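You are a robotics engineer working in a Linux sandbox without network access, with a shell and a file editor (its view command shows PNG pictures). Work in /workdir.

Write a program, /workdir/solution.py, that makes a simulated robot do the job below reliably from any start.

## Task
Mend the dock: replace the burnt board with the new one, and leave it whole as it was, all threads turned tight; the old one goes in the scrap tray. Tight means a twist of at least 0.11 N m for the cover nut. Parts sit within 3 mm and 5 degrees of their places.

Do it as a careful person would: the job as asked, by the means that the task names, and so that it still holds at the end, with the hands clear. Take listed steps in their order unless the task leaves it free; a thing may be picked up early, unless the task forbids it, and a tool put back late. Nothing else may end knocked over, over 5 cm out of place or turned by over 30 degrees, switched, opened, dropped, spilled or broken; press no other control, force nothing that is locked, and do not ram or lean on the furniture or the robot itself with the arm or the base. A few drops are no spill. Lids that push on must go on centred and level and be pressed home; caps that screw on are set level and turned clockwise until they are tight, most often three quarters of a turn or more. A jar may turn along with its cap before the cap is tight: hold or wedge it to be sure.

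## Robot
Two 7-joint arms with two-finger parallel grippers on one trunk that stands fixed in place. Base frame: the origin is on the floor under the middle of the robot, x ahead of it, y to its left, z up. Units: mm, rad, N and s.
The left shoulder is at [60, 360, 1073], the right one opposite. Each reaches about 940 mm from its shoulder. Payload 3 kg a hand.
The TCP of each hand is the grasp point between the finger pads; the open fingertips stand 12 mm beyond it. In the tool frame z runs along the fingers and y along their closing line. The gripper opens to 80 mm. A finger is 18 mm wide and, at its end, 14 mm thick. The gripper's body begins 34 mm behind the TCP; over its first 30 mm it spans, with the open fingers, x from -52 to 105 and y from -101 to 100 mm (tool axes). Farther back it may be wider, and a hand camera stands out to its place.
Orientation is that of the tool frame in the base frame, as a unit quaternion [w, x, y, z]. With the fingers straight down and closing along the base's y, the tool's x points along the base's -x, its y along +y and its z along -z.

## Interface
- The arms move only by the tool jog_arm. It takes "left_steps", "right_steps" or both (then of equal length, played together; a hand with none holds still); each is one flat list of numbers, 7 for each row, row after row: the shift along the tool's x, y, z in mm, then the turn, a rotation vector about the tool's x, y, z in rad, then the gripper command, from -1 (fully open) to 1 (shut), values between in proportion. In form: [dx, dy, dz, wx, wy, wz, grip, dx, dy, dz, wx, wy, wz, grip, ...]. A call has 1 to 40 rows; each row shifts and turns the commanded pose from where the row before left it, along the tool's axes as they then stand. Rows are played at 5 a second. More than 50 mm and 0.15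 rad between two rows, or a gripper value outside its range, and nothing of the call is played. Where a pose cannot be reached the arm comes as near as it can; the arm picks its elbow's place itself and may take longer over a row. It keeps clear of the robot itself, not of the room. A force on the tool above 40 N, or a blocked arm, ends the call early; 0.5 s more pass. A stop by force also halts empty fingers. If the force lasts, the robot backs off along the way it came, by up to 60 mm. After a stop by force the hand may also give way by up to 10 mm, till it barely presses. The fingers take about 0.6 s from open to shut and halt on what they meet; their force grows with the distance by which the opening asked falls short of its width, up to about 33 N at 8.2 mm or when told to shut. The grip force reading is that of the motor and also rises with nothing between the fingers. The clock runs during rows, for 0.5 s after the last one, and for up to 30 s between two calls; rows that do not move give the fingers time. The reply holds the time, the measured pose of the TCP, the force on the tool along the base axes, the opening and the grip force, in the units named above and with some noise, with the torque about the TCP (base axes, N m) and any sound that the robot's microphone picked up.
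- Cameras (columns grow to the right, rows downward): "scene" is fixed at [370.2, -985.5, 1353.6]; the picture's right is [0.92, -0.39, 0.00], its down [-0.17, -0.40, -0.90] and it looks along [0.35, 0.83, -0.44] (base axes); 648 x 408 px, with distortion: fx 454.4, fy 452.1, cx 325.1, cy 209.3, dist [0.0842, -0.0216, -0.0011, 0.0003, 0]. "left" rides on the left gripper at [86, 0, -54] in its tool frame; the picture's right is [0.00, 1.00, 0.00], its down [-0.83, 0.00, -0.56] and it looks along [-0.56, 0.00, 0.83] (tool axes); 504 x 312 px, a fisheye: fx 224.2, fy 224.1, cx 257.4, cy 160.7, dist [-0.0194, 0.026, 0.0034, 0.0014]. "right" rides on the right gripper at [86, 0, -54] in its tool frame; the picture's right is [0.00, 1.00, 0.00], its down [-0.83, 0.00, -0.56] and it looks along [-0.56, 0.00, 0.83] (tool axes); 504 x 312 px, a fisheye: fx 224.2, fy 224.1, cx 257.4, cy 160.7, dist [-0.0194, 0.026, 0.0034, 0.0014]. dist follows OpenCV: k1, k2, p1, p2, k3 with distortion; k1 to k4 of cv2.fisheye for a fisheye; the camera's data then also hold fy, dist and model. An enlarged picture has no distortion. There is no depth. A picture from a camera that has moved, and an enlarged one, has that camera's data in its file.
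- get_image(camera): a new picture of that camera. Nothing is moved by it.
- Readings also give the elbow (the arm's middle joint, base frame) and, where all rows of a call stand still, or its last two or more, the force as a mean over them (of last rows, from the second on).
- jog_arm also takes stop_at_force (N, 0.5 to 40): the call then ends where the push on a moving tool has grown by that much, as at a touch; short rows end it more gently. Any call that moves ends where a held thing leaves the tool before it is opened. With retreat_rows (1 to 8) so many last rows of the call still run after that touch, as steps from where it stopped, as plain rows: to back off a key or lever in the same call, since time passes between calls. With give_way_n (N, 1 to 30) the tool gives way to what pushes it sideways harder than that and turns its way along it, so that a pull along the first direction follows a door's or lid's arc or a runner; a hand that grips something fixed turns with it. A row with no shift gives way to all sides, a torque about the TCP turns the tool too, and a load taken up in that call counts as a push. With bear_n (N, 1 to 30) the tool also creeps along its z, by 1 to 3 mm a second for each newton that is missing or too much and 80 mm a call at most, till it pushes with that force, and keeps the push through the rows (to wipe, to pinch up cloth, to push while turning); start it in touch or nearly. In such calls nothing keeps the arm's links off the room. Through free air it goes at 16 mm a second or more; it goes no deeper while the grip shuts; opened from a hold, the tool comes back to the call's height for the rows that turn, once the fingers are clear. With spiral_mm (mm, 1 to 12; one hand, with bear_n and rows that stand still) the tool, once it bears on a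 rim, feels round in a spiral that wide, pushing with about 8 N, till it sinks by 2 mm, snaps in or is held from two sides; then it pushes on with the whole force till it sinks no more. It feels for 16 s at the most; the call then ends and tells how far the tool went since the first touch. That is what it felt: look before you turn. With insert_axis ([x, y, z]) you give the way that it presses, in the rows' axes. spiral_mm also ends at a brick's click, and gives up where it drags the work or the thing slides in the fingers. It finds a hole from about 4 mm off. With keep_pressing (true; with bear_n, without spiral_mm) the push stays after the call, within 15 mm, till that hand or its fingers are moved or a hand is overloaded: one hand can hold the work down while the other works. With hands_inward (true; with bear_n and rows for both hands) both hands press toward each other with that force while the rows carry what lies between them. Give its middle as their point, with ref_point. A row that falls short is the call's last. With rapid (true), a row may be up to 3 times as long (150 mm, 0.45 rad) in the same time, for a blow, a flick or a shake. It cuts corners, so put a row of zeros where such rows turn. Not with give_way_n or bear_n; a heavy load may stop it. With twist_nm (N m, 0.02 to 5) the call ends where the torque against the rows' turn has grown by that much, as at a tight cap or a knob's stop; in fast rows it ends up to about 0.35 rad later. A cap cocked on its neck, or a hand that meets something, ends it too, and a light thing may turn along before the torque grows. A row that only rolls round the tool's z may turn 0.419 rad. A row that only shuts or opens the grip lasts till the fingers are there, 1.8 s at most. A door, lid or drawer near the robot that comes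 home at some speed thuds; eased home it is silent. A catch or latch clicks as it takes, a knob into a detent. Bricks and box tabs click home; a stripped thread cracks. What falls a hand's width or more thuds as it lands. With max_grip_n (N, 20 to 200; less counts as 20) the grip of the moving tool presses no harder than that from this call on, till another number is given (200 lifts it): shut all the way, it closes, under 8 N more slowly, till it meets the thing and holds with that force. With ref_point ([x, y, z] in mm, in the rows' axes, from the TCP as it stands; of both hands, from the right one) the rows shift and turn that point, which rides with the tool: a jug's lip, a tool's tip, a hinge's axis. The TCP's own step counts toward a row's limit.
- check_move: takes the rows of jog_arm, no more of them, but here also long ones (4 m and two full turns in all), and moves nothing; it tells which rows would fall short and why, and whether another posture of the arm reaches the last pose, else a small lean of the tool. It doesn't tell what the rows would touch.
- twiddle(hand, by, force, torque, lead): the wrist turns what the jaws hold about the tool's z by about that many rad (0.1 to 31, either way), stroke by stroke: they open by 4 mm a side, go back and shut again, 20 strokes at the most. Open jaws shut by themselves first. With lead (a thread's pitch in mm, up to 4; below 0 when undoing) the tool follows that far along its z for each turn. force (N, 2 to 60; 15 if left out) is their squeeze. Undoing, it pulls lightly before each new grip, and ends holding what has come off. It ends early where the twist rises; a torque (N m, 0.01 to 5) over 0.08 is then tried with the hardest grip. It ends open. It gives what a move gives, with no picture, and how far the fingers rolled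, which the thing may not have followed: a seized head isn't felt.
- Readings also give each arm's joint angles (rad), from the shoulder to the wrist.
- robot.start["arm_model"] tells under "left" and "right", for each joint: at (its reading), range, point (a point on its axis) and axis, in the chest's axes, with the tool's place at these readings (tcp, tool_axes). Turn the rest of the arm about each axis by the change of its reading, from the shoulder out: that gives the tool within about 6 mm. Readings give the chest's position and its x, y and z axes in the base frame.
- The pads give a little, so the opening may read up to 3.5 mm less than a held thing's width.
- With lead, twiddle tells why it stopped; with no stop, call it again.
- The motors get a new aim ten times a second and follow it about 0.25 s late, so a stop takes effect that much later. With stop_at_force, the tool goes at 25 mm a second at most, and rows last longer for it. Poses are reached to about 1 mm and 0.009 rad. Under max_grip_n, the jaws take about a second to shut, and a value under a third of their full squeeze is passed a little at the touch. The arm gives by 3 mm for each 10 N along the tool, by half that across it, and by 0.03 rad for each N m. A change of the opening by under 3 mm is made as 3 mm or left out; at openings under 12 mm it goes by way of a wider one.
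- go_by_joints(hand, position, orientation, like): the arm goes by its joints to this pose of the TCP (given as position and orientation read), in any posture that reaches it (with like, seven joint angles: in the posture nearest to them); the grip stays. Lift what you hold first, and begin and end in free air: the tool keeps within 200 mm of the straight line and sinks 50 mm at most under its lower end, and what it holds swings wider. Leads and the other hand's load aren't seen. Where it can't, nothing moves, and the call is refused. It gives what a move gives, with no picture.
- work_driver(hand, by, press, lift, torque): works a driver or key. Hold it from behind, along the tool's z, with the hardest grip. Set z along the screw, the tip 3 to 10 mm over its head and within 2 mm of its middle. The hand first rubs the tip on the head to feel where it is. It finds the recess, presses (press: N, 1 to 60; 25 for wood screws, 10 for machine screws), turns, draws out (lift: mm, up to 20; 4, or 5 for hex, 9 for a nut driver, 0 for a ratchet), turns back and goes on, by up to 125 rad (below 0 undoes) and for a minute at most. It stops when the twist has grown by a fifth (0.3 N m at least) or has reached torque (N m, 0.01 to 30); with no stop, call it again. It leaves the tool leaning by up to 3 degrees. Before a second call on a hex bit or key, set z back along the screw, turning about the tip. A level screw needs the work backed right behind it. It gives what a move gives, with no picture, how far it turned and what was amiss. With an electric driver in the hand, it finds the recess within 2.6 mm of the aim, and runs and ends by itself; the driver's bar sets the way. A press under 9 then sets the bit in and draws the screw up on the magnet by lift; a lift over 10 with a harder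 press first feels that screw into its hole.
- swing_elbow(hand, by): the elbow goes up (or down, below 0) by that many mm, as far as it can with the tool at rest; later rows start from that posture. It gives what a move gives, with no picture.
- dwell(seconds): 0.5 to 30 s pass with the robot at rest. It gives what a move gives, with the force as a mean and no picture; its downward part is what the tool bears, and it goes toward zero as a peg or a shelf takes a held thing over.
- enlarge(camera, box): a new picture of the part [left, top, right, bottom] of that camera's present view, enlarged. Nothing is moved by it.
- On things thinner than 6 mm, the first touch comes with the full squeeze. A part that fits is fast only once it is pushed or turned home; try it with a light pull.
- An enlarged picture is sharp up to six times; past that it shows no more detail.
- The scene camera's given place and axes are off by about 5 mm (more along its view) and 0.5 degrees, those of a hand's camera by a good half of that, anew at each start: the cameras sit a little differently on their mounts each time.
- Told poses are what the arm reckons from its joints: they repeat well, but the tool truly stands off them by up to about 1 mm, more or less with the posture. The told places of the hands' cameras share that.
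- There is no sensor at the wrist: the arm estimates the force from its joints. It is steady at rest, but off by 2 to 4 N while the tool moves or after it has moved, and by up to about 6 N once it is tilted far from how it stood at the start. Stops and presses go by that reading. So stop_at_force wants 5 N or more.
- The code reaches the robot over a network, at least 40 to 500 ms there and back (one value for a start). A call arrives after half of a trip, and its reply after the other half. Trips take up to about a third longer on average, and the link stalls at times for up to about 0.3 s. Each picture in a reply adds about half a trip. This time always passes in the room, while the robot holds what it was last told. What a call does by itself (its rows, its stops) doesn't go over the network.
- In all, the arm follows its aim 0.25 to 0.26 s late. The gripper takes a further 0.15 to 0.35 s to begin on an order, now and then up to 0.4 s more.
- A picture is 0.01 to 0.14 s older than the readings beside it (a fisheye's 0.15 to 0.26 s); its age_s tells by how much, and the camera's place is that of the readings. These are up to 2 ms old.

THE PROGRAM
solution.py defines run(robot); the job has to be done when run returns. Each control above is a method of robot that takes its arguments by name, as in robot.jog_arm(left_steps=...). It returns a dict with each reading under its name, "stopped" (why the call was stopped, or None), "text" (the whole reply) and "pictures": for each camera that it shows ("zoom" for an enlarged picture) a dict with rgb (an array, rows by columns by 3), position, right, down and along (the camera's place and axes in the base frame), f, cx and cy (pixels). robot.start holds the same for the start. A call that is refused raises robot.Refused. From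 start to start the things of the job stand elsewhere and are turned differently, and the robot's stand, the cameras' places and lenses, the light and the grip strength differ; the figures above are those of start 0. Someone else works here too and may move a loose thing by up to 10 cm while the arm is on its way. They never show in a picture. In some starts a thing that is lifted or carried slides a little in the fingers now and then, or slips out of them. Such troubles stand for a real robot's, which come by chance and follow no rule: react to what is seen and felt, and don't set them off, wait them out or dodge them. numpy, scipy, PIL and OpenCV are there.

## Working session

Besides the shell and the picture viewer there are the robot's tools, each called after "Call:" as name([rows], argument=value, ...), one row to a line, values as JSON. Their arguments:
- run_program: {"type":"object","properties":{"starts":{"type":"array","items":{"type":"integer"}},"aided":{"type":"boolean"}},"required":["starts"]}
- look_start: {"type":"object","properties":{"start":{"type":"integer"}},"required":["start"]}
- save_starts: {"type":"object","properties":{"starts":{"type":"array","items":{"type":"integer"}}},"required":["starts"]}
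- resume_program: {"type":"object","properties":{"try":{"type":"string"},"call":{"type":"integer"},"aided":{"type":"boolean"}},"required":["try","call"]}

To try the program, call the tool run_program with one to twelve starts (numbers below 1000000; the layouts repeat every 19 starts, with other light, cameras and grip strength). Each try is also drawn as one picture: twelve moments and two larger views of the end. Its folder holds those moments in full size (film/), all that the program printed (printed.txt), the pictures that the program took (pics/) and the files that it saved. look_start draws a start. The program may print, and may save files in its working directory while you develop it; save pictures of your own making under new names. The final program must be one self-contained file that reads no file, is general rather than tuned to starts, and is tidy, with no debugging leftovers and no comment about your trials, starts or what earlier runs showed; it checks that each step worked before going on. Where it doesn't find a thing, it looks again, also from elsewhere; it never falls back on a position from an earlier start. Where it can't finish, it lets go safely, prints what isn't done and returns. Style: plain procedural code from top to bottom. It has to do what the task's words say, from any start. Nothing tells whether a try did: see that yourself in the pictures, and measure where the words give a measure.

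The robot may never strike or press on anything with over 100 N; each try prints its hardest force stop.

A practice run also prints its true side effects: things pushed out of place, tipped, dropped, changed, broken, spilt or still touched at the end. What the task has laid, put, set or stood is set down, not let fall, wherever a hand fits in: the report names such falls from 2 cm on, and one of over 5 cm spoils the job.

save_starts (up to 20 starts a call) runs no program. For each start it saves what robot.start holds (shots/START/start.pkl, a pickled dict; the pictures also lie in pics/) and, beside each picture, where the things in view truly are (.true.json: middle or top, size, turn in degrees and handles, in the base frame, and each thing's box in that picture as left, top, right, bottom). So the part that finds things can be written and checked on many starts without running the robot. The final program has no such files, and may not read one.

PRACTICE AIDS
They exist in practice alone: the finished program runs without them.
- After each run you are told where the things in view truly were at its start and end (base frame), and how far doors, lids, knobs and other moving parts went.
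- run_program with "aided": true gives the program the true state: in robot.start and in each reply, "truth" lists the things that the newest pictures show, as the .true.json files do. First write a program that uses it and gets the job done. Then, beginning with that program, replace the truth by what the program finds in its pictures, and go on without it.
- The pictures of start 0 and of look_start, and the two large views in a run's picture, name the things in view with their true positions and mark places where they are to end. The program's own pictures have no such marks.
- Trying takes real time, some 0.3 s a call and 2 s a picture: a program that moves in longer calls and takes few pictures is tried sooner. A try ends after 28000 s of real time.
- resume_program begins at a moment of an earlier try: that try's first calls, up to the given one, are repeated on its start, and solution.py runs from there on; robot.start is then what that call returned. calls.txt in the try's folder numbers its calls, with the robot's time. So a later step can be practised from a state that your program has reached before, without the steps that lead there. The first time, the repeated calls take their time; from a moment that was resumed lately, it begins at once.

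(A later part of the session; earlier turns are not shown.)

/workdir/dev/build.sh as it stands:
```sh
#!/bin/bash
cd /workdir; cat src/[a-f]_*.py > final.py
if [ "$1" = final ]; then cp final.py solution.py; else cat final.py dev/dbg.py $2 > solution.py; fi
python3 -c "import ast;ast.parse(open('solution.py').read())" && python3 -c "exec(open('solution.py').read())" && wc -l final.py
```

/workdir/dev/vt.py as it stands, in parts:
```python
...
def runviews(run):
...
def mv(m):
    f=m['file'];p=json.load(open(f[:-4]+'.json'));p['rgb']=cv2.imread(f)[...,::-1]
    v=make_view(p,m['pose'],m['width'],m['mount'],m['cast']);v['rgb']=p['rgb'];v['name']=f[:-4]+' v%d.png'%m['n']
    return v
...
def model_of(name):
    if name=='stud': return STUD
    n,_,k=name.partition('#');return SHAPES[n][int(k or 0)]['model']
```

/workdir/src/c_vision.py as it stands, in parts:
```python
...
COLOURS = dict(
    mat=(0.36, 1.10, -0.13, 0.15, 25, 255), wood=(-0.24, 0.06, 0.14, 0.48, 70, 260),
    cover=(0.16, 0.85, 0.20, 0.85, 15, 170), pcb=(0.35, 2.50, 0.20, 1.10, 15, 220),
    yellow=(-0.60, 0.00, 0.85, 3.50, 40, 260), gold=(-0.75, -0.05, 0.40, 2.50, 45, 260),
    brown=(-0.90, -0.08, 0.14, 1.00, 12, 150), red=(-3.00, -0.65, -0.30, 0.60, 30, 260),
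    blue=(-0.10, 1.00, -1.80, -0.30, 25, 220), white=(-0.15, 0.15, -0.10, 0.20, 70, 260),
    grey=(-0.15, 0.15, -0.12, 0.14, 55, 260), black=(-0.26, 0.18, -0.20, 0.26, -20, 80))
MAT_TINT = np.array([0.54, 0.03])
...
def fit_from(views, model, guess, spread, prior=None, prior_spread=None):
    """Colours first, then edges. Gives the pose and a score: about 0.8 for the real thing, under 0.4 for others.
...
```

```bash
cd /workdir; cat src/f_job.py
```

```text
# ---------------------------------------------------------------- planning grasps
# A way to take a part names the hand, the jaws' turn, width and opening, and the hand's pose on the part (grip).
# Where the square grasp is blocked or out of reach, the hand pitches, rolls, rises or slides along the part.

VARIANTS = sorted(((abs(pitch) / 4 + rise / 2 + 2 * abs(slide), abs(roll) / 3, pitch, roll, rise, slide)
                   for pitch in (0, -3, 3, -6, 6, -10, 10, -16, 16, -24, 24) for roll in (0, -3, 3, -6, 6, -10, 10)
                   for rise in (0, 2, 4, 6) for slide in (0, -0.5, 0.5, -1, 1)), key=lambda item: item[0] + item[1])
PAD_DEPTH, TIPPING_LEAN, TIPPING_ROOM = 6.0, -33.0, (125.0, 60.0)


def square_ways(name):
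    shape = shapes[name]
    return [dict(hand=hand, shape=shape, width=width, opening=opening, rank=rank, odd=0.0, turn=turn + more,
                 grip=pose_at(shape["grip"], turn + more))
            for hand in hands for rank, (turn, width, opening) in enumerate(shape["jaws"])
            for more in range(0, 360, 180 if shape["period"] else 45)]


def plan_grasp(name, way):
    """The way with the nearest grasp that fits the part as it lies, or None."""
    hand, shape, points = way["hand"], shapes[name], known_points(name)
    place = places[name] if tilt_of(places[name]) > 2.5 else levelled(places[name])
    middle = pose_at(np.subtract(shape["grip"], [0, 0, PAD_DEPTH]), way["turn"])
    tips = [[i * FINGER_HALF_WIDTH, j * (way["opening"] / 2 + FINGER_THICKNESS), -FINGERTIP] for i in (-1, 1) for j in (-1, 1)]
    if reach_left(hand, place) < -100 or roll_left(hand, place @ middle) < 6:
        return None
    for odd, rolled, pitch, roll, rise, slide in VARIANTS:
        pads = middle @ turned([0, pitch, 0], [slide * way["width"] / 4, 0, rise])
        local = pads @ turned([roll, 0, 0]) @ pose_at([0, 0, PAD_DEPTH])
        pose = place @ local
        if (tilt_of(pose) < 30 and carry_points(local, tips)[:, 2].min() > shape["floor"] + 0.5
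                and carry_points(pose, tips)[:, 2].min() > corners_at(name, place)[:, 2].min() + 0.5
                and carry_points(pose, BODY_CORNERS)[:, 2].min() > mat_height() + 10
                and can_work(hand, pose, points, way["opening"])):
            ease = (min(reach_left(hand, pose), 20) + min(roll_left(hand, pose), 40) / 8
                    + 6 * (hand == state["working"]) - 4 * (odd + rolled + way["rank"]))
            return dict(way, pose=pose, grip=pads @ pose_at([0, 0, PAD_DEPTH]), odd=odd, ease=ease)
    return None


def ways_to_take(name):
    """The ways in which the part can be taken where it lies, the easiest first."""
    ways = [way for way in (plan_grasp(name, way) for way in square_ways(name)) if way]
    if not ways:
        raise Stuck(f"no hand can take the {name} where it lies")
    return sorted(ways, key=lambda way: -way["ease"])


def serves_at(way, place, points):
    return can_work(way["hand"], place @ way["grip"], points, way["opening"])


def footprint(way):
    """Half the sides of the ground that the part and the open fingers need."""
    fingers = np.abs(way["grip"][:2, :2]) @ [FINGER_HALF_WIDTH, way["opening"] / 2 + FINGER_THICKNESS]
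    return np.maximum(np.abs(way["shape"]["corners"][:, :2]).max(axis=0), fingers)


def first_spot(ground, name, way, yaws, also=lambda spot: True, half=None):
    points = known_points(name)
    for spare in (40, 7):
        for spot in free_spots(ground, footprint(way) if half is None else half, yaws):
            if reach_left(way["hand"], spot @ way["grip"]) >= spare and serves_at(way, spot, points) and also(spot):
                return spot
    return None


def choose_spot(name, way, yaws, also=lambda spot: True, half=None):
    """A free place on which this way can set the part down, with room kept for the large parts still in the dock."""
    ground = map_ground(use(way["hand"]))
    for large in ("cover", "shield"):
        if name.endswith("nut") and is_seated(large, 3.0) and half is None and "new board" not in seats:
            plain = next(way for way in square_ways(large) if way["hand"] == max(
                hands, key=lambda hand: min(20, reach_left(hand, raised(places["housing"], 40)))))
            spot = first_spot(ground, large, plain, [yaw_of(places[large])])
            if spot is not None:
                occupy(ground, carry_points(spot, corners_of([box(0, 0, *(2 * footprint(plain) + 10), 0, 1)])))
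    spot = first_spot(ground, name, way, yaws, also, half)
    if spot is None:
        raise Stuck(f"there is no free place for the {name}")
    return spot


def all_yaws(name, way):
    """Turns for a part that is set aside: as it was in the dock, or those that suit the hand."""
    if name in ("cover", "shield") and is_upright(name):
        return yaw_of(places["housing"]) + np.array([0, 180, 90, -90])
    return np.array([0, -45, 45, -90, 90, 180]) * SIDES[way["hand"]] - way["turn"]


# ---------------------------------------------------------------- handling parts

def close_on(name, way, spare):
    """Go down on the part, close the fingers and lift it a little. It goes to the spare place after a setback."""
    hand, grasp, own = way["hand"], way["pose"], hands[way["hand"]]
    set_jaws(hand, way["opening"])
    travel(hand, grasp @ pose_at([0, 0, 25]))
    above = own["aim"]
    go(hand, grasp @ pose_at([0, 0, 22]), step=4.0, guarded=True)
    go(hand, grasp @ pose_at([0, 0, 6]), step=4.0, guarded=True)
    if lower(hand, grasp) > 3.0:
        go(hand, above)
        raise Setback(f"the fingers met something on their way down to the {name}")
    set_jaws(hand, 0)
    if abs(jaw_width(hand) - way["width"]) > 3:
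        set_jaws(hand, way["opening"])
        go(hand, above)
        lost.add(name)
        raise Setback(f"the fingers did not close on the {name}")
    off = offset_between(grasp, hand_pose(hand)) * [bool(shapes[name]["period"]), 0, 1, 0, 0, 0]
    hold = inverse(nudged(way["grip"], off[None])[0])
    own.update({"load": name, "hold": hold, "first hold": hold, "width": way["width"], "opening": way["opening"],
                "spare": spare})
    lift(hand, shapes[name].get("entry", 0) + 4)


def take(name, way, spare=None):
    """Measure the part once more and take it."""
    locate(use(way["hand"]), name, yaw_of(way["pose"]))
    fresh = plan_grasp(name, way) if shapes[name] is way["shape"] else None
    if fresh is None or fresh["odd"] > way["odd"] + 1.6:
        raise Setback(f"the {name} lies otherwise than planned for")
    close_on(name, fresh, levelled(places[name]) if spare is None else spare)


def set_down(hand, spot):
    """Carry the load to a level place, lower it till it rests and let go."""
    own = hands[hand]
    name, goal = own["load"], spot @ inverse(own["hold"])
    if not can_work(hand, goal, known_points(name), 0.0):
        goal = within_reach(hand, levelled(goal))
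    travel(hand, goal)
    lower(hand, goal, beyond=14.0, slow=8.0)
    let_go(hand)
    places[name] = pose_at([*places[name][:2, 3], spot[2, 3]], yaw_of(places[name]))


def put_back(hand):
    """After a setback, lay whatever the hand still holds on its spare place."""
    for _ in range(2):
        try:
            if hands[hand]["load"]:
                set_down(hand, hands[hand]["spare"])
        except Setback as setback:
            print(f"Setback: {setback}.")


def move_to_spot(name, way, yaws=None, also=lambda spot: True, half=None):
    spot = choose_spot(name, way, all_yaws(name, way) if yaws is None else yaws, also, half)
    take(name, way, spot)
    set_down(way["hand"], spot)
    locate(way["hand"], name)


def way_to(name, wanted):
    """A wanted way to take the part; the part is moved to where there is one, if need be."""
    for _ in range(3):
        ways = ways_to_take(name)
        for way in ways:
            if wanted(way):
                use(way["hand"])
                return way
        ends, points = [way for way in square_ways(name) if wanted(way)], known_points(name)
        if not ends:
            raise Stuck(f"no hand reaches the place for the {name}")
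        move_to_spot(name, ways[0], also=lambda spot: any(
            reach_left(end["hand"], spot) > 20 and serves_at(end, spot, points) for end in ends))
    raise Stuck(f"the {name} could not be brought within reach")


def turn_over(name):
    """Tip a fallen part onto its next side: take it with the hand leaning one way, set it down leaning the other."""
    hand, shape, points = "left", shapes[name], known_points(name)
    point, lean = shape["tipping"]
    grip = turned([0, TIPPING_LEAN, 0], point)

    def tipped(place):
        return raised(place @ turned([0, lean, 0], point), 60)

    def has_room(place):
        return reach_left(hand, place) > 50 and all(
            can_work(hand, raised(pose, -drop), points, 60) for pose, drop in ((place @ grip, 0), (tipped(place), 55)))

    move_to_spot(name, way_to(name, lambda way: way["hand"] == hand), [90.0], has_room, TIPPING_ROOM)
    if shapes[name] is not shape:
        return
    place = pose_at(places[name][:3, 3], 90 + wrap(yaw_of(places[name]) - 90, shape["period"] or 0.01))
    if abs(wrap(yaw_of(place) - 90)) > 20 or not has_room(place):
        raise Setback(f"the {name} did not stay where it was to be turned over")
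    _, width, opening = shape["jaws"][0]
    close_on(name, dict(hand=hand, pose=place @ grip, grip=grip, width=width, opening=opening), place)
    way = poses_between(hand, hands[hand]["aim"], place @ turned([0, lean, 0], point), 100.0)
    low = np.r_[corners_at(name, hands[hand]["hold"]), BODY_CORNERS, [[9, 0, -12], [-9, 0, -12]]]
    way = [raised(pose, place[2, 3] + 5 - carry_points(pose, low)[:, 2].min()) for pose in way]
    go(hand, *way)
    lower(hand, raised(way[-1], -5), beyond=5.0, slow=8.0)
    let_go(hand)
    go(hand, raised(hands[hand]["aim"], 50), raised(place, 130))
    places[name] = place
    lost.add(name)


def spot_in_tray(name, way):
    """Where this way can lay the part in the tray, best with the hand's bulky side over the dock; or None."""
    tray, points, corners = places["tray"], known_points(name), shapes[name]["corners"]
    x, y, _ = tray[:3, 3] - places["housing"][:3, 3]
    offsets, spots = np.arange(-20, 21, 4), []
    for swing in (0, -10, 10, -20, 20, -40, 40):
        for point in carry_points(tray, [[i, j, TRAY_FLOOR[2]] for i in offsets for j in offsets]):
            spot = pose_at(point, np.degrees(np.arctan2(y, x)) + swing - way["turn"])
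            room = (TRAY_FLOOR[:2] - np.abs(carry_points(inverse(tray) @ spot, corners)[:, :2])).min()
            if room >= 4:
                spots.append((min(room, 14) + min(reach_left(way["hand"], spot @ way["grip"]), 20) - abs(swing) / 5, spot))
    roomy = dict(way, opening=way["opening"] + 4)
    return next((spot for _, spot in sorted(spots, key=lambda spot: -spot[0]) if serves_at(roomy, spot, points)), None)


def lay_in_tray(name, way):
    """Lay the load in the tray, after making sure where the tray is."""
    hand = way["hand"]
    for _ in range(3):
        spot = spot_in_tray(name, dict(way, grip=inverse(hands[hand]["hold"])))
        if spot is None:
            break
        travel(hand, raised(spot @ inverse(hands[hand]["hold"]), 30))
        before = places["tray"]
        tray = recognise([look_past_load(hand)], "tray", before)
        if tray is None:
            break
        places["tray"] = levelled(tray)
        if apart(tray, before) < 4:
            return set_down(hand, spot)
    lost.add("tray")
    raise Setback("the tray was not where it had been seen")


def push_home(hand, name, seat):
    """Lower the load into its seat; where it lands on something, try again a little to each side."""
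    entry, goal = shapes[name]["entry"], seat @ inverse(hands[hand]["hold"])
    around = [(0, 0)] + [(radius, angle) for radius in (0.6, 1.2) for angle in (0, 180, 90, 270, 45, 225, 135, 315)]
    for radius, angle in around:
        shifted = pose_at(carry_points(pose_at([0, 0, 0], yaw_of(seat) + angle), [radius, 0, 0])) @ goal
        align(hand, raised(shifted, entry + 2.5))
        if lower(hand, shifted, beyond=2.0, slow=entry + 3) < min(entry / 2, 2.0):
            return
    lift(hand, entry + 5)
    raise Setback(f"the {name} did not go into its place")


def fit_in_dock(hand, name):
    """Carry the load over the housing, measure the one against the other and put it in."""
    own, entry = hands[hand], shapes[name]["entry"]
    for stage in range(1 if name == "cover" else 2):
        goal = seat_of(name) @ inverse(own["hold"])
        if name == "cover":
            travel(hand, within_reach(hand, raised(goal, entry + 6) @ pose_at([18, 0, 0])))
        elif stage == 0:
            travel(hand, raised(goal, RIM_HEIGHT + 6 - seats[name][2, 3]))
        else:
            go(hand, raised(goal, own["aim"][2, 3] - goal[2, 3]), step=5.0)
            if lower(hand, raised(goal, entry + 6)) > 2:
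                lift(hand, 10)
                raise Setback(f"the {name} met something on its way in")
        measure_hold(hand)
        housing = confirm(hand, HOUSING, places["housing"], corners_at("housing"))
        if housing is None:
            raise Setback("the dock was not where it had been seen")
        note_place("housing", housing)
    goal = seat_of(name) @ inverse(own["hold"])
    go(hand, raised(goal, own["aim"][2, 3] - goal[2, 3]), step=5.0)
    push_home(hand, name, seat_of(name))
    let_go(hand)


def grip_nut_on_stud(hand, name):
    set_jaws(hand, shapes[name]["jaws"][0][2])
    grasp = pose_at(places[name][:3, 3] + shapes[name]["grip"], yaw_of(hands[hand]["aim"]))
    align(hand, raised(grasp, 13))
    if lower(hand, grasp) > 2.5:
        go(hand, raised(grasp, 30))
        raise Setback("the fingers met something on their way down to the nut")


def twiddle(hand, by, **options):
    reply = call("twiddle", hand=hand, by=by, force=30, lead=THREAD_PITCH * np.sign(by), **options)
    hands[hand].update(aim=hand_pose(hand), grip=1 - jaw_width(hand) / 40)
    return reply["stopped"] or ""


# ---------------------------------------------------------------- the steps of the job
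# Each step makes one attempt and gives whether a last look showed it done.

TIGHT = 0.25        # N m asked of the wrist, well over the 0.11 that counts as tight


def is_on_stud(name):
    return is_upright(name) and apart(places[name], seat_of(name)) < 4 and places[name][2, 3] > mat_height() + 30


def is_in_tray(name):
    x, y, z = carry_points(inverse(places["tray"]), corners_at(name)).T
    return np.abs(x).max() < TRAY_FLOOR[0] + 4 and np.abs(y).max() < TRAY_FLOOR[1] + 4 and z.min() < TRAY_FLOOR[2] + 5


def set_aside(name):
    if not is_aside(name):
        locate_dock()
        move_to_spot(name, ways_to_take(name)[0])
    return is_aside(name)


def unscrew(name):
    if not is_on_stud(name):
        return set_aside(name)
    hand = use(best_hand(seat_of(name)))
    way = next(way for way in square_ways(name) if way["hand"] == hand)
    spot = choose_spot(name, way, all_yaws(name, way))
    locate_dock()
    locate(use(hand), name)
    if not is_on_stud(name):
        return False
    grip_nut_on_stud(hand, name)
    own = hands[hand]
    for _ in range(5):
        twiddle(hand, -31)
        if jaw_width(hand) < way["width"] + 2.5:
            break
    else:
        go(hand, raised(own["aim"], 30))
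        raise Setback(f"the {name} did not come off")
    own.update(load=name, grip=1.0, hold=inverse(way["grip"]), width=way["width"], opening=way["opening"], spare=spot)
    set_down(hand, spot)
    locate(hand, name)
    return is_aside(name)


def scrap(name):
    if "new board" not in seats:
        hand = locate_dock()
        turn = yaw_of(inverse(places["housing"]) @ locate(hand, name))
        seats["new board"] = seats[name] = seats[name] @ pose_at([0, 0, 0], 180 * round(turn / 180))
        search(hand, "tray", places["tray"][:3, 3])
    if not is_in_tray(name):
        way = way_to(name, lambda way: spot_in_tray(name, way) is not None)
        take(name, way, None if is_aside(name) else choose_spot(name, way, all_yaws(name, way)))
        lay_in_tray(name, way)
        locate(way["hand"], name, yaw_of(hands[way["hand"]]["aim"]))
    return is_in_tray(name)


def way_to_seat(name):
    """A nearly square way to take the part, with which the hand can also put it into its seat."""
    seat, points = seat_of(name), known_points(name)
    enough = min(20, max(reach_left(hand, seat) for hand in hands))
    return way_to(name, lambda way: way["odd"] <= (2.6 if shapes[name]["period"] else 0)
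                  and reach_left(way["hand"], seat) >= enough
                  and (not shapes[name]["period"] or serves_at(way, seat, points)))


def fit(name):
    slack = 1.3 if name == "cover" else 1.0
    if not is_upright(name):
        turn_over(name)
    elif not is_aside(name) and not is_seated(name, slack):
        set_aside(name)
    elif is_aside(name):
        locate_dock()
        way = way_to_seat(name)
        take(name, way, choose_spot(name, way, all_yaws(name, way)) if tilt_of(places[name]) > 6 else None)
        fit_in_dock(way["hand"], name)
        if name != "cover":
            locate(way["hand"], "housing")
        locate(way["hand"], name)
    return is_seated(name, slack)


def put_nut_on_stud(name):
    """Set the nut on the tip of its stud. Gives the hand, which still holds it."""
    way = way_to_seat(name)
    hand, seat = way["hand"], seat_of(name)
    corners = carry_points(seat, corners_of(NUT))
    views = look_closely(hand, corners, two_sides(hand, seat), 32.0)
    stud, score = fit_from(views, STUD, seat, [2, 2, 0.5, 0.02, 0.02, 0.01])
    if score < SURE:
        raise Setback(f"the stud for the {name} was not seen")
    take(name, way)
    yaw = yaw_of(hands[hand]["aim"])
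    tip = STUD_TOP - COVER_TOP
    travel(hand, within_reach(hand, pose_at(stud[:3, 3], yaw) @ pose_at([8, 0, tip + 6 + shapes[name]["grip"][2]])))
    measure_hold(hand)
    stud = confirm(hand, STUD, stud, corners)
    if stud is None:
        raise Setback(f"the stud for the {name} was not where it had been seen")
    yaw = yaw_of(hands[hand]["aim"] @ hands[hand]["hold"])
    push_home(hand, name, pose_at(stud[:3, 3] + [0, 0, tip - shapes[name]["entry"]], yaw))
    places[name], hands[hand]["load"] = hand_pose(hand) @ hands[hand]["hold"], None
    return hand


def screw_on(name):
    if not is_upright(name):
        turn_over(name)
        return False
    if not is_aside(name) and not is_on_stud(name):
        set_aside(name)
        return False
    locate_dock()
    if is_on_stud(name):
        hand = use(best_hand(seat_of(name)))
        locate(hand, name)
        if not is_on_stud(name):
            return False
        grip_nut_on_stud(hand, name)
    else:
        hand = put_nut_on_stud(name)
    tight = any("rose to the torque" in twiddle(hand, 31, torque=TIGHT) for _ in range(4))
    set_jaws(hand, shapes[name]["jaws"][0][2])
    go(hand, within_reach(hand, raised(hands[hand]["aim"], 30)), step=10.0)
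    places[name] = seat_of(name)
    locate_dock()
    locate(use(hand), name)
    return tight and is_on_stud(name) and abs(places[name][2, 3] - seat_of(name)[2, 3]) < 1.5


def attempts(step, name):
    """Run a step until it reports that it is done, first finding whatever has gone astray."""
    for _ in range(12):
        try:
            for thing in sorted(lost):
                search(use(best_hand(places[thing])), thing, places[thing][:3, 3])
            if step(name):
                return
        except Setback as setback:
            print(f"Setback: {setback}.")
            put_back(state["working"])
    raise Stuck(f"the {name} could not be handled")


def prepare(robot):
    state.update({"robot": robot, "readings": dict(robot.start), "working": "left", "right end": -np.inf})
    for memory in (places, seats, lost):
        memory.clear()
    shapes.update({name: ways[0] for name, ways in SHAPES.items()})
    chest = pose_at(robot.start["chest position"])
    chest[:3, :3] = np.transpose(robot.start["chest axes"])
    for hand in SIDES:
        picture = robot.start["pictures"][hand]
        hands[hand] = dict(aim=hand_pose(hand), grip=-1.0, load=None, calibrated=False, mount=np.eye(4),
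                           shoulder=carry_points(chest, robot.start["arm_model"][hand]["point"][0]),
                           camera=inverse(hand_pose(hand)) @ told_pose(picture), lens=lens_of(picture),
                           size=picture["rgb"].shape[1::-1], cast=colour_cast(np.asarray(picture["rgb"])))


def survey():
    """Find the dock, calibrate the hand that works at it, and find the tray and the new board."""
    park("right")
    find_dock("left")
    state["right end"] = places["housing"][1, 3] - 220
    feel_height()
    dock = places["housing"][:3, 3]
    search(state["working"], "tray", dock + [0, -80, 0])
    state["right end"] = min(places["tray"][1, 3] - 84, dock[1] - 170)
    search(use("left"), "new board", dock + [0, 140, 0])


def run(robot):
    prepare(robot)
    steps = [("unscrew the left nut", unscrew, "left nut"), ("unscrew the right nut", unscrew, "right nut"),
             ("lift off the cover", set_aside, "cover"), ("lift off the shield", set_aside, "shield"),
             ("scrap the burnt board", scrap, "burnt board"), ("fit the new board", fit, "new board"),
             ("put back the shield", fit, "shield"), ("put back the cover", fit, "cover"),
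             ("tighten the left nut", screw_on, "left nut"), ("tighten the right nut", screw_on, "right nut")]
    try:
        survey()
        while steps:
            attempts(*steps[0][1:])
            steps.pop(0)
        print("The dock is mended.")
    except (Stuck, Setback, robot.Refused) as trouble:
        print(f"Stopped: {trouble}. Not done: {'; '.join(step[0] for step in steps)}.")
        put_back(state["working"])
    park(state["working"])
```

```bash
cd /workdir; cat dev/dbg.py dev/lg.sh dev/sv.py dev/vt.py dev/t6.py
```

```text
# ---- development logging
import time as _t, sys as _sys, traceback as _tb
np.set_printoptions(precision=2,suppress=True,linewidth=200)
def _show(p): return 'None' if p is None else '%.1f %.1f %.1f y%.1f t%.1f'%(*p[:3,3],yaw_of(p),tilt_of(p))
def _mname(model):
    if model is STUD: return 'stud'
    for k,t in SHAPES.items():
        for i,sh in enumerate(t):
            if sh['model'] is model: return k+('#%d'%i if i else '')
    return '..'
def _fmt(a):
    if isinstance(a,np.ndarray): return '['+_show(a)+']' if a.shape==(4,4) else str(a) if a.size<7 else '..'
    if isinstance(a,dict):
        if 'hand' in a: return '{%s turn%s op%s odd%s tilt%.0f}'%(a['hand'],a.get('turn'),a['opening'],a.get('odd'),tilt_of(a['pose']) if 'pose' in a else 0)
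        if 'model' in a: return _mname(a['model'])
        return 'v%s'%a.get('n','')
    if isinstance(a,list): return _mname(a) if not(a and isinstance(a[0],dict) and 'told' in a[0]) else 'v'+'+'.join(str(v['n']) for v in a)
    if isinstance(a,tuple): return '('+', '.join(_fmt(x) for x in a)+')'
    if isinstance(a,float): return '%.2f'%a
    if callable(a): return ''
    return str(a)
_depth=[0];_n=[0];_quiet=[0]
def _log(*a): print('%6.1f'%state['readings']['clock'],' '*_depth[0]+' '.join(str(x) for x in a))
def _wrap(name,enter=False):
    f=globals()[name]
    def g(*a,**k):
        if enter: _log('>',name,*[_fmt(x) for x in a],'c%d'%_n[0])
        _depth[0]+=1;_quiet[0]+=name=='identify'
        try: r=f(*a,**k)
        finally: _depth[0]-=1;_quiet[0]-=name=='identify'
        if not enter or r is not None: _log(name,*([] if enter else [_fmt(x) for x in a]),'->',_fmt(r))
        return r
    g.__name__=name;globals()[name]=g
_call=call
def call(control,**k):
    r=_call(control,**k);_n[0]+=1
    if control=='twiddle': _log('twiddle',k['by'],r['stopped'],r.get('fingers rolled'),_show(hand_pose(k['hand'])),jaw_width(k['hand']))
    elif r.get('stopped') or any('reach' in x for x in r):
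        h=state['working'];s=r['stopped'] or ''
        _log('  stop:','touch' if 'as much as was asked' in s else s.split('): ')[-1][:60],[x for x in r if 'reach' in x] or '',_show(hand_pose(h)),jaw_width(h),'F',r.get(h+'_force'))
    return r
_look=look;_meta=[]
def look(hand,corners=None):
    v=_look(hand,corners);v['n']=len(_meta);o=hands[hand]
    _meta.append(dict(n=v['n'],hand=hand,pose=hand_pose(hand),width=jaw_width(hand),mount=o['mount'],cast=o['cast'],told=v['told'],load=o['load'],hold=o.get('hold'),clock=state['readings']['clock'],fits=[],
        lshape=[s is shapes[o['load']] for s in SHAPES[o['load']]].index(True) if o['load'] else 0,places=dict(places),shapes={k:[s is x for s in SHAPES[k]].index(True) for k,x in shapes.items()}))
    return v
_ff=fit_from
def fit_from(views,model,guess,spread,prior=None,prior_spread=None):
    r=_ff(views,model,guess,spread,prior,prior_spread);nm=_mname(model)
    for v in views: _meta[v['n']]['fits'].append(dict(name=nm,guess=guess,pose=r[0],score=r[1],spread=spread,prior=prior,prior_spread=prior_spread,views=[w['n'] for w in views]))
    if not _quiet[0]: _log('  fit',_fmt(views),nm,_show(r[0]),'s%.2f'%r[1])
    return r
_mh=measure_hold
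def measure_hold(hand):
    b=hands[hand]['hold']
    try: _mh(hand)
    finally: _log('hold',_show(inverse(hands[hand]['hold'])),'change',offset_between(b,hands[hand]['hold']))
_al=align
def align(hand,goal,tolerance=0.4):
    n=_n[0];_al(hand,goal,tolerance);_log('align',_n[0]-n,offset_between(goal,hand_pose(hand))[:3])
_is=is_seated
def is_seated(name,slack=1.0):
    r=_is(name,slack)
    if slack<2: _log('SEATED',name,r,offset_between(seat_of(name),places[name]))
    return r
for _k in 'unscrew set_aside scrap fit screw_on close_on set_down lay_in_tray fit_in_dock push_home calibrate feel_height search find_dock park move_to_spot turn_over'.split(): _wrap(_k,True)
for _k in 'lower choose_spot solve_mount raise_camera identify'.split(): _wrap(_k)
_run=run
def run(robot):
    import pickle,io,contextlib
    t=_t.time();buf=open('log.txt','w',buffering=1)
    with contextlib.redirect_stdout(buf):
        try: _run(robot)
        except BaseException: print(_tb.format_exc())
    buf.close();pickle.dump(_meta,open('meta.pkl','wb'))
    L=open('log.txt').read().split('\n')
    print('\n'.join(l for l in L if l and not l[:6].replace('.','').strip().isdigit())[-1200:]);print('real',round(_t.time()-t))
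#!/bin/bash
# lg.sh RUN [from_time] [to_time]
awk -v a=${2:-0} -v b=${3:-99999} '{t=$1+0; if (t>0) last=t; if (last>=a && last<=b) print}' runs/$1/log.txt | sed -e 's/stopped in row [0-9]* ([a-z]* hand): the force on the tool changed by as much as was asked; the commanded pose now lies on the row.s line, as far along as the tool got \[\]/touch/' -e 's/stopped in row [0-9]* ([a-z]* hand): //' -e 's/; the commanded pose is now the measured one \[\]//' | cut -c1-170
# sv.py OUT run:n,n,... [run:n..]  -> sheet of views with their best fit
exec(open('/workdir/dev/vt.py').read())
ims=[];raw='raw' in sys.argv;size=480
for a in sys.argv[2:]:
    if ':' not in a: continue
    run,ns=a.split(':');meta=runviews(run)
    for n in map(int,ns.split(',')):
        m=meta[n];v=mv(m)
        it=[]
        if m['fits'] and not raw:
            b=max(m['fits'],key=lambda f:f['score']);it=[(model_of(b['name']),b['pose'])]
            if m['load'] and m['load']!=b['name'] and not('nut' in m['load'] and 'nut' in b['name']): v=masked(m)
        if raw: v['seen'][:]=1
        im=overlay(v,it,crop=False);s=min(640/im.shape[1],size/im.shape[0]);im=cv2.resize(im,None,fx=s,fy=s,interpolation=cv2.INTER_AREA)
        o=np.zeros((size,640,3),np.uint8);o[:im.shape[0],:im.shape[1]]=im[:size,:640];cv2.putText(o,run[-7:]+' v%d'%n,(5,size-8),0,0.6,(0,255,255),1);ims.append(o)
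sheet(ims,sys.argv[1],min(3,len(ims)) if len(ims)!=4 else 2)
import sys,json,time,glob,os,pickle
for f in ('a_head','b_models','c_vision'): exec(open(f'/workdir/src/{f}.py').read())
np.set_printoptions(precision=2,suppress=True,linewidth=200)
a_=np.radians(34.26)
NOM=np.eye(4);NOM[:3]=np.c_[[0,1,0],[-np.cos(a_),0,-np.sin(a_)],[-np.sin(a_),0,np.cos(a_)],[86,0,-54]]
def load(f,opening=80,mount=None,cast=(0,0)):
    p=json.load(open(f[:-4]+'.json'));p['rgb']=cv2.imread(f)[...,::-1]
    told=np.eye(4);told[:3]=np.c_[p['right'],p['down'],p['along'],p['position']]
    v=make_view(p,told@inverse(NOM)@np.diag([-1.,1,-1,1]),opening,np.eye(4) if mount is None else mount,cast);v['rgb']=p['rgb'];v['name']=f
    return v
def P1(n): return glob.glob(f'/workdir/runs/0*_start1/pics/{n:03d}_[zl]*.png')[0]
def show(pose): 
    return '%.2f %.2f %.2f yaw %.2f tilt %.2f'%(*pose[:3,3],yaw_of(pose),tilt_of(pose))
def overlay(v,items,Z=2,crop=True,size=500):
    im=v['rgb'][...,::-1].astype(np.float32);im=255*(im/255)**0.7
    im[v['seen']<1]*=[1,0.6,1]
    im=cv2.resize(im.astype(np.uint8),None,fx=Z,fy=Z,interpolation=cv2.INTER_CUBIC);al=[]
    for model,pose in items:
        pts=edge_samples(model,eye_in(v,pose))[0];px=(to_pixels(v,carry_points(pose,pts))+0.5)*Z-0.5;al.append(px)
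        for q in px: cv2.circle(im,(int(q[0]*16),int(q[1]*16)),20,(0,0,255),-1,cv2.LINE_AA,4)
    if crop and al:
        al=np.concatenate(al);lo=np.maximum(al.min(0)-25,0);hi=np.minimum(al.max(0)+25,im.shape[1::-1]);c=(lo+hi)/2;r=max((hi-lo).max()/2,20)
        M=np.array([[size/2/r,0,size/2-c[0]*size/2/r],[0,size/2/r,size/2-c[1]*size/2/r]]);im=cv2.warpAffine(im,M,(size,size),flags=cv2.INTER_AREA)
    cv2.putText(im,v['name'].split('/')[-3][-7:]+'/'+v['name'].split('/')[-1][:-4],(3,14),0,0.45,(0,255,255),1)
    return im
def sheet(ims,out,cols=4):
    while len(ims)%cols: ims=ims+[ims[0]*0]
    cv2.imwrite(out,np.vstack([np.hstack(ims[i:i+cols]) for i in range(0,len(ims),cols)]))
def ortho(v,pose,z,span,res=10,gam=0.7):
    sx,sy=span
    X,Y=np.meshgrid(np.arange(-sx*res,sx*res+1)/res,np.arange(sy*res,-sy*res-1,-1)/res)
    px=to_pixels(v,carry_points(pose,np.stack([X,Y,X*0+z],-1)))
    im=cv2.remap(v['rgb'][...,::-1].copy(),px.astype(np.float32),None,cv2.INTER_CUBIC)
    im=(255*(im/255.)**gam).astype(np.uint8)
    for x in range(-(sx//5)*5,sx+1,5):
        for y in range(-(sy//5)*5,sy+1,5):
            cv2.circle(im,(int((x+sx)*res),int((sy-y)*res)),2 if x%10==0 and y%10==0 else 1,(0,0,255) if x and y else (255,255,0),-1)
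    return im
def resid(vs,model,poses):
    out={}
    for v,pose in zip(vs,poses):
        m=match_edges(v,model,pose,1.2);e=-edge_errors([m],pose)
        for p,ee,t in zip(m['points'],e,m['trust']):
            if t<0.5: continue
            for k,s in enumerate(model):
                d=s['planes'][:-2,:3]@p-s['planes'][:-2,3]
                if s['weight'] and abs(d.max())<0.01 and s['low']-.001<=p[2]<=s['high']+.001:
                    n=s['normals'][d.argmax()];side=['+x','+y','-x','-y'][int(np.round(np.arctan2(n[1],n[0])/np.pi*2))%4]
                    lv='T' if abs(p[2]-s['high'])<.001 else 'B' if abs(p[2]-s['low'])<.001 else 'V'
                    out.setdefault((k if len(model)<30 or k<2 else 2,s['colour']),{}).setdefault(side+lv if lv!='V' else 'V',[]).append(ee)
    for k in sorted(out): print('  ',k,' '.join('%s %.2f(%d)'%(a,np.median(b),len(b)) for a,b in sorted(out[k].items())))

def runviews(run):
    d=f'/workdir/runs/{run}';meta=pickle.load(open(d+'/meta.pkl','rb'))
    fs=sorted(f for f in glob.glob(d+'/pics/*.png'))
    js={f:json.load(open(f[:-4]+'.json')) for f in fs}
    fs=[f for f in fs if not f.split('/')[-1].startswith('000_')]
    k=0
    for m in meta:
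        while k<len(fs) and not (np.allclose(js[fs[k]]['position'],m['told'][:3,3],atol=0.06) and np.allclose(js[fs[k]]['along'],m['told'][:3,2],atol=2e-3)): k+=1
        m['file']=fs[k] if k<len(fs) else None;k+=1
    return meta
def mv(m):
    f=m['file'];p=json.load(open(f[:-4]+'.json'));p['rgb']=cv2.imread(f)[...,::-1]
    v=make_view(p,m['pose'],m['width'],m['mount'],m['cast']);v['rgb']=p['rgb'];v['name']=f[:-4]+' v%d.png'%m['n']
    return v
def masked(m):
    v=mv(m)
    if m['load']:
        for solid in SHAPES[m['load']][m.get('lshape',0)]['solid']: v=hide(v,carry_points(m['pose']@m['hold'],solid['corners']*1.04))
    return v
def model_of(name):
    if name=='stud': return STUD
    n,_,k=name.partition('#');return SHAPES[n][int(k or 0)]['model']
exec(open('/workdir/dev/vt.py').read())
from multiprocessing import Pool
cv2.setNumThreads(1)
def job(a):
    run,m=a;out=[]
    b=max(m['fits'],key=lambda f:f['score'])
    if b['score']<0.45 and b['name']!='stud': return out
    v=masked(m) if m['load'] and b['name'] in('housing','tray') else mv(m)
    t=time.time();p,s=fit_from([v],model_of(b['name']),b['guess'],b['spread'],b['prior'],b['prior_spread'])
    return [(b['name'],run,m['n'],b['score'],s,offset_between(b['pose'],p),time.time()-t,m['load'],p)]
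J=[(r,m) for r in ('014_start1','014_start3','014_start10','014_start15') for m in runviews(r) if m['fits']]
R=sum(Pool(os.cpu_count()).map(job,J),[])
for n in sorted(set(r[0] for r in R)):
    X=[r for r in R if r[0]==n];d=np.array([r[5] for r in X])
    print(n,len(X),'old %.2f new %.2f min %.2f'%(np.mean([r[3] for r in X]),np.mean([r[4] for r in X]),min(r[4] for r in X)),'dmed',np.median(abs(d),0),'t %.2f'%np.mean([r[6] for r in X]))
    for r in X:
        if abs(r[5][:3]).max()>0.7 or r[4]<r[3]-0.12 or n=='stud': print('    ',r[1],r[2],'%.2f %.2f'%r[3:5],r[5],r[7],show(r[8]))
```

```bash
cd /workdir; grep -n "black" dev/src_v1/c_vision.py; export OMP_NUM_THREADS=1; mkdir -p /tmp/m; python3 dev/sv.py /tmp/m/a.png 014_start1:22 014_start15:21; cat > dev/t10.py <<'E'
exec(open('/workdir/dev/vt.py').read())
J=[(r,m) for r in ('014_start1','014_start3','014_start10','014_start15') for m in runviews(r) if m['fits'] and 'nut' in max(m['fits'],key=lambda f:f['score'])['name']]
V=[(r,m,mv(m)) for r,m in J]
for black in [(-0.26,0.18,-0.20,0.26,-20,80),(-0.26,0.18,-0.20,0.20,-20,80),(-0.2,0.15,-0.20,0.20,-20,80),(-0.26,0.12,-0.20,0.26,-20,80),(-0.26,0.18,-0.20,0.26,-20,65)]:
    COLOURS['black']=black;S=[]
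    for r,m,v in V:
        v['maps']={}
        b=max(m['fits'],key=lambda f:f['score'])
        p,s=fit_from([v],model_of(b['name']),b['guess'],b['spread'],b['prior'],b['prior_spread']);S.append(s)
    print(black,np.round(S,2))
print([(r[4:],m['n']) for r,m,v in V])
E
python3 dev/t10.py
```

```text
12:    grey=(-0.15, 0.15, -0.12, 0.14, 55, 260), black=(-0.22, 0.18, -0.20, 0.16, -20, 80))
(-0.26, 0.18, -0.2, 0.26, -20, 80) [0.91 0.85 0.99 0.92 0.61 0.95 0.93 0.91 1.   0.89 0.86 0.92 0.99 0.99 0.95 0.99 0.99 0.93 0.99 0.99 0.94 0.96 0.92 0.98 0.92 0.88 0.95 0.95 0.75 0.94 0.94 0.84 0.99]
(-0.26, 0.18, -0.2, 0.2, -20, 80) [0.93 0.91 0.99 0.95 0.75 0.95 0.95 0.93 1.   0.9  0.91 0.92 0.99 0.99 0.95 0.99 0.99 0.93 0.99 0.99 0.94 0.97 0.93 0.98 0.95 0.9  0.84 0.97 0.85 0.94 0.96 0.84 0.99]
(-0.2, 0.15, -0.2, 0.2, -20, 80) [0.93 0.93 0.97 0.96 0.81 0.91 0.95 0.9  0.99 0.9  0.91 0.84 0.98 0.98 0.92 0.97 0.97 0.87 0.98 0.98 0.91 0.97 0.93 0.95 0.96 0.91 0.84 0.98 0.88 0.91 0.97 0.86 0.97]
(-0.26, 0.12, -0.2, 0.26, -20, 80) [0.94 0.92 0.94 0.95 0.82 0.84 0.96 0.87 0.95 0.88 0.88 0.74 0.94 0.93 0.84 0.91 0.92 0.8  0.92 0.94 0.83 0.98 0.93 0.9  0.95 0.91 0.95 0.98 0.86 0.88 0.97 0.87 0.92]
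(-0.26, 0.18, -0.2, 0.26, -20, 65) [0.92 0.94 0.98 0.95 0.85 0.95 0.93 0.93 0.97 0.9  0.88 0.92 0.96 0.96 0.95 0.99 0.97 0.93 0.98 0.95 0.94 0.93 0.75 0.87 0.9  0.68 0.91 0.95 0.94 0.94 0.94 0.73 0.98]
[('start1', 15), ('start1', 16), ('start1', 17), ('start1', 21), ('start1', 22), ('start1', 23), ('start3', 15), ('start3', 16), ('start3', 17), ('start3', 21), ('start3', 22), ('start3', 23), ('start3', 65), ('start3', 66), ('start3', 67), ('start3', 71), ('start3', 72), ('start3', 73), ('start3', 77), ('start3', 78), ('start3', 79), ('start10', 15), ('start10', 16), ('start10', 17), ('start10', 21), ('start10', 22), ('start10', 23), ('start15', 20), ('start15', 21), ('start15', 22), ('start15', 26), ('start15', 27), ('start15', 28)]
```

View /tmp/m/a.png

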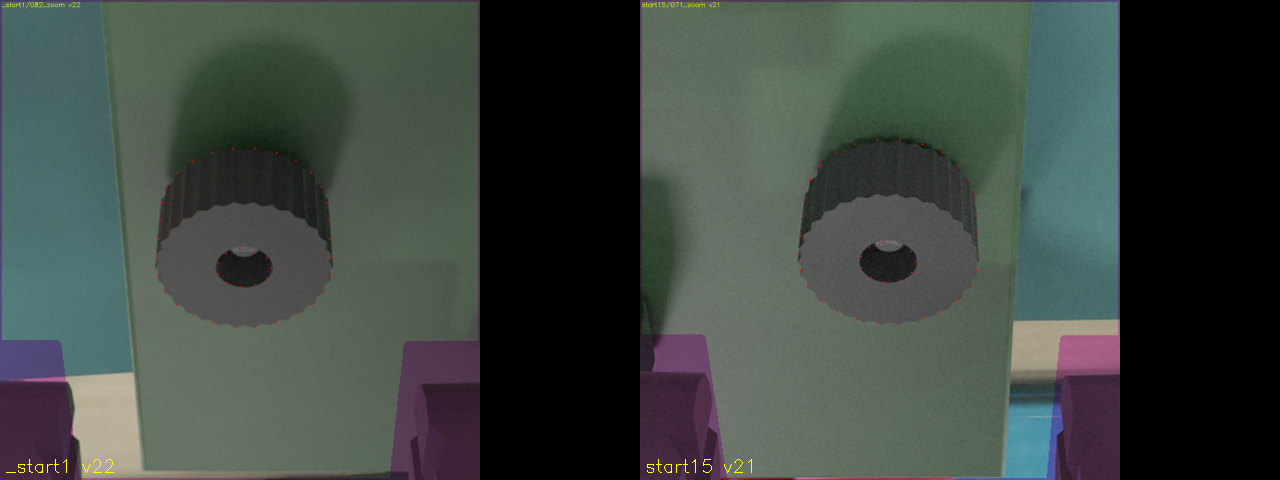

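```bash
cd /workdir; sed -i 's/black=(-0.26, 0.18, -0.20, 0.26, -20, 80)/black=(-0.24, 0.16, -0.20, 0.21, -20, 80)/' src/c_vision.py; dev/build.sh
```

```text
1674 final.py
```

Call:
run_program(starts=[1,3,10,15])

```text
start 1: the program ran to its end; ended at 1428 s after 418 calls; force stops 0; side effects: none; picture: runs/017_start1/film.png
truly, at the start (base frame, mm): dock housing middle [653.0, 141.0, 881.0], turned -95.0 degrees; new board middle [640.0, 360.0, 866.0], turned -21.0 degrees; dock cover middle [653.0, 141.0, 904.0], turned -95.0 degrees; cover nut middle [658.0, 197.0, 902.0], turned -95.0 degrees; cover nut middle [648.0, 85.0, 902.0], turned -95.0 degrees; scrap tray top [611.0, -26.0, 862.0], turned -152.0 degrees; foam pad middle [633.0, 287.0, 862.0], turned -90.0 degrees; scrap tray middle [611.0, -26.0, 870.0], turned -152.0 degrees; dock leaflet middle [629.0, -429.0, 983.0], turned -89.0 degrees; repair mat middle [634.0, 127.0, 854.0], turned -90.0 degrees; front panel middle [880.0, 17.0, 856.0], turned -86.0 degrees; needle file middle [781.0, 109.0, 855.0], turned -90.0 degrees
truly, at the end (base frame, mm): dock housing middle [651.0, 141.0, 881.0], turned -96.0 degrees; dock cover middle [651.0, 141.0, 904.0], turned -96.0 degrees; cover nut middle [657.0, 197.0, 902.0], turned -146.0 degrees; cover nut middle [646.0, 85.0, 902.0], turned 30.0 degrees; burnt board middle [606.0, -27.0, 870.0], turned -105.0 degrees; scrap tray top [612.0, -26.0, 862.0], turned -152.0 degrees; dock leaflet middle [629.0, -429.0, 983.0], turned -89.0 degrees; foam pad middle [633.0, 288.0, 862.0], turned -90.0 degrees
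truly, parts that move: tilde key switch slides from 0 (shut) to 0 (open) mm: -0 at the start, -0 to -0 on the way, -0 at the end; escape key switch slides from 0 (shut) to 0 (open) mm: -0 at the start, -0 to -0 on the way, -0 at the end; quote key switch slides from 0 (shut) to 0 (open) mm: -0 at the start, -0 to -0 on the way, -0 at the end; function key switch slides from 0 (shut) to 0 (open) mm: -0 at the start, -0 to -0 on the way, -0 at the end; tab key switch slides from 0 (shut) to 0 (open) mm: -0 at the start, -0 to -0 on the way, -0 at the end; rewind key switch slides from 0 (shut) to 0 (open) mm: -0 at the start, -0 to -0 on the way, -0 at the end; menu key switch slides from 0 (shut) to 0 (open) mm: -0 at the start, -0 to -0 on the way, -0 at the end; one key switch slides from 0 (shut) to 0 (open) mm: -0 at the start, -0 to -0 on the way, -0 at the end
The dock is mended.
real 1787

start 3: the program ran to its end; ended at 1347 s after 349 calls; force stops 0; side effects: none; picture: runs/017_start3/film.png
truly, at the start (base frame, mm): dock housing middle [744.0, 137.0, 881.0], turned -85.0 degrees; new board middle [788.0, 355.0, 866.0], turned 14.0 degrees; dock cover middle [744.0, 137.0, 904.0], turned -85.0 degrees; cover nut middle [739.0, 193.0, 902.0], turned -85.0 degrees; cover nut middle [749.0, 81.0, 902.0], turned -85.0 degrees; scrap tray top [746.0, -9.0, 862.0], turned 179.0 degrees; foam pad middle [723.0, 289.0, 862.0], turned -88.0 degrees; scrap tray middle [746.0, -9.0, 870.0], turned 179.0 degrees; repair mat middle [728.0, 130.0, 854.0], turned -88.0 degrees; dock leaflet middle [721.0, -356.0, 983.0], turned -89.0 degrees
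truly, at the end (base frame, mm): dock housing middle [744.0, 137.0, 881.0], turned -85.0 degrees; dock cover middle [744.0, 137.0, 904.0], turned -85.0 degrees; cover nut middle [739.0, 193.0, 902.0], turned -137.0 degrees; cover nut middle [748.0, 81.0, 902.0], turned -142.0 degrees; burnt board middle [734.0, -9.0, 870.0], turned -90.0 degrees; scrap tray top [747.0, -9.0, 862.0], turned 179.0 degrees; dock leaflet middle [721.0, -356.0, 983.0], turned -89.0 degrees
truly, parts that move: function key switch slides from 0 (shut) to 0 (open) mm: -0 at the start, -0 to -0 on the way, -0 at the end; quote key switch slides from 0 (shut) to 0 (open) mm: -0 at the start, -0 to -0 on the way, -0 at the end; tilde key switch slides from 0 (shut) to 0 (open) mm: -0 at the start, -0 to -0 on the way, -0 at the end; shift key switch slides from 0 (shut) to 0 (open) mm: -0 at the start, -0 to -0 on the way, -0 at the end; tab key switch slides from 0 (shut) to 0 (open) mm: -0 at the start, -0 to -0 on the way, -0 at the end; escape key switch slides from 0 (shut) to 0 (open) mm: -0 at the start, -0 to -0 on the way, -0 at the end; a key switch slides from 0 (shut) to 0 (open) mm: -0 at the start, -0 to -0 on the way, -0 at the end; z key switch slides from 0 (shut) to 0 (open) mm: -0 at the start, -0 to -0 on the way, -0 at the end
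Setback: the new board has slid too far in the fingers.
Setback: the cover has slid too far in the fingers.
The dock is mended.
real 1650

start 10: the program ran to its end; ended at 1271 s after 462 calls; force stops 0; side effects: none; picture: runs/017_start10/film.png
truly, at the start (base frame, mm): dock housing middle [628.0, 68.0, 881.0], turned -89.0 degrees; new board middle [665.0, 186.0, 870.0], turned 14.0 degrees; dock cover middle [628.0, 68.0, 904.0], turned -89.0 degrees; cover nut middle [627.0, 124.0, 902.0], turned -89.0 degrees; cover nut middle [629.0, 12.0, 902.0], turned -89.0 degrees; scrap tray top [605.0, -102.0, 862.0], turned -154.0 degrees; dock leaflet middle [637.0, -497.0, 983.0], turned -94.0 degrees; foam pad middle [622.0, 199.0, 862.0], turned -86.0 degrees; scrap tray middle [605.0, -102.0, 870.0], turned -154.0 degrees; printed spacer block middle [820.0, 250.0, 857.0], turned -85.0 degrees; cover glass middle [820.0, 410.0, 851.0], turned -94.0 degrees; front panel middle [880.0, -83.0, 856.0], turned -86.0 degrees; repair mat middle [635.0, 39.0, 854.0], turned -86.0 degrees; soldering iron cord middle [901.0, -447.0, 857.0]; needle file middle [781.0, 9.0, 855.0], turned -90.0 degrees; antistatic zip bag middle [919.0, -83.0, 857.0], turned -86.0 degrees
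truly, at the end (base frame, mm): dock housing middle [628.0, 70.0, 881.0], turned -89.0 degrees; dock cover middle [627.0, 70.0, 904.0], turned -89.0 degrees; cover nut middle [526.0, -26.0, 855.0], turned -112.0 degrees; cover nut middle [521.0, 56.0, 855.0], turned -100.0 degrees; burnt board middle [598.0, -105.0, 870.0], turned -98.0 degrees; scrap tray top [605.0, -101.0, 862.0], turned -154.0 degrees; dock leaflet middle [637.0, -497.0, 983.0], turned -94.0 degrees
truly, parts that move: alcohol spray trigger turns from 0 (shut) to 20 (open) degrees: -0 at the start, -0 to -0 on the way, -0 at the end; escape key switch slides from 0 (shut) to 0 (open) mm: -0 at the start, -0 to -0 on the way, -0 at the end; tilde key switch slides from 0 (shut) to 0 (open) mm: -0 at the start, -0 to -0 on the way, -0 at the end; rewind key switch slides from 0 (shut) to 0 (open) mm: -0 at the start, -0 to -0 on the way, -0 at the end; tab key switch slides from 0 (shut) to 0 (open) mm: -0 at the start, -0 to -0 on the way, -0 at the end; quote key switch slides from 0 (shut) to 0 (open) mm: -0 at the start, -0 to -0 on the way, -0 at the end; menu key switch slides from 0 (shut) to 0 (open) mm: -0 at the start, -0 to -0 on the way, -0 at the end; function key switch slides from 0 (shut) to 0 (open) mm: -0 at the start, -0 to -0 on the way, -0 at the end
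Setback: the fingers met something on their way down to the left nut.
Setback: the fingers met something on their way down to the left nut.
Setback: the fingers met something on their way down to the left nut.
Setback: the fingers met something on their way down to the left nut.
Setback: the fingers met something on their way down to the left nut.
Setback: the fingers met something on their way down to the left nut.
Setback: the fingers met something on their way down to the left nut.
Setback: the fingers met something on their way down to the left nut.
Setback: the fingers met something on their way down to the left nut.
Setback: the fingers met something on their way down to the left nut.
Setback: the fingers met something on their way down to the left nut.
Setback: the fingers met something on their way down to the left nut.
Stopped: the left nut could not be handled. Not done: tighten the left nut; tighten the right nut.
real 1339

start 15: the program ran to its end; ended at 1180 s after 335 calls; force stops 0; side effects: none; picture: runs/017_start15/film.png
truly, at the start (base frame, mm): dock housing middle [778.0, -34.0, 881.0], turned -92.0 degrees; new board middle [702.0, 139.0, 866.0], turned 100.0 degrees; dock cover middle [778.0, -34.0, 904.0], turned -92.0 degrees; cover nut middle [779.0, 22.0, 902.0], turned -92.0 degrees; cover nut middle [776.0, -90.0, 902.0], turned -92.0 degrees; scrap tray top [750.0, -223.0, 862.0], turned -91.0 degrees; foam pad middle [755.0, 105.0, 862.0], turned -91.0 degrees; scrap tray middle [750.0, -223.0, 870.0], turned -91.0 degrees; dock leaflet middle [717.0, -526.0, 983.0], turned -89.0 degrees; repair mat middle [752.0, -55.0, 854.0], turned -91.0 degrees; printed spacer block middle [920.0, 200.0, 857.0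], turned -85.0 degrees; needle file middle [881.0, -41.0, 855.0], turned -90.0 degrees; cover glass middle [920.0, 360.0, 851.0], turned -94.0 degrees
truly, at the end (base frame, mm): dock housing middle [777.0, -33.0, 881.0], turned -92.0 degrees; new board middle [754.0, -227.0, 870.0], turned -98.0 degrees; shield can middle [628.0, 93.0, 863.0], turned -2.0 degrees; dock cover middle [644.0, -117.0, 867.0], turned -92.0 degrees; cover nut middle [694.0, -34.0, 863.0], turned -11.0 degrees; cover nut middle [693.0, 27.0, 863.0], turned 89.0 degrees; burnt board middle [777.0, -33.0, 876.0], turned -92.0 degrees; scrap tray top [750.0, -223.0, 862.0], turned -91.0 degrees; dock leaflet middle [717.0, -526.0, 983.0], turned -89.0 degrees
truly, parts that move: tilde key switch slides from 0 (shut) to 0 (open) mm: -0 at the start, -0 to -0 on the way, -0 at the end; quote key switch slides from 0 (shut) to 0 (open) mm: -0 at the start, -0 to -0 on the way, -0 at the end; escape key switch slides from 0 (shut) to 0 (open) mm: -0 at the start, -0 to -0 on the way, -0 at the end; tab key switch slides from 0 (shut) to 0 (open) mm: -0 at the start, -0 to -0 on the way, -0 at the end; function key switch slides from 0 (shut) to 0 (open) mm: -0 at the start, -0 to -0 on the way, -0 at the end; shift key switch slides from 0 (shut) to 0 (open) mm: -0 at the start, -0 to -0 on the way, -0 at the end; one key switch slides from 0 (shut) to 0 (open) mm: -0 at the start, -0 to -0 on the way, -0 at the end; menu key switch slides from 0 (shut) to 0 (open) mm: -0 at the start, -0 to -0 on the way, -0 at the end
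Stopped: the burnt board could not be measured. Not done: scrap the burnt board; fit the new board; put back the shield; put back the cover; tighten the left nut; tighten the right nut.
real 1249
```

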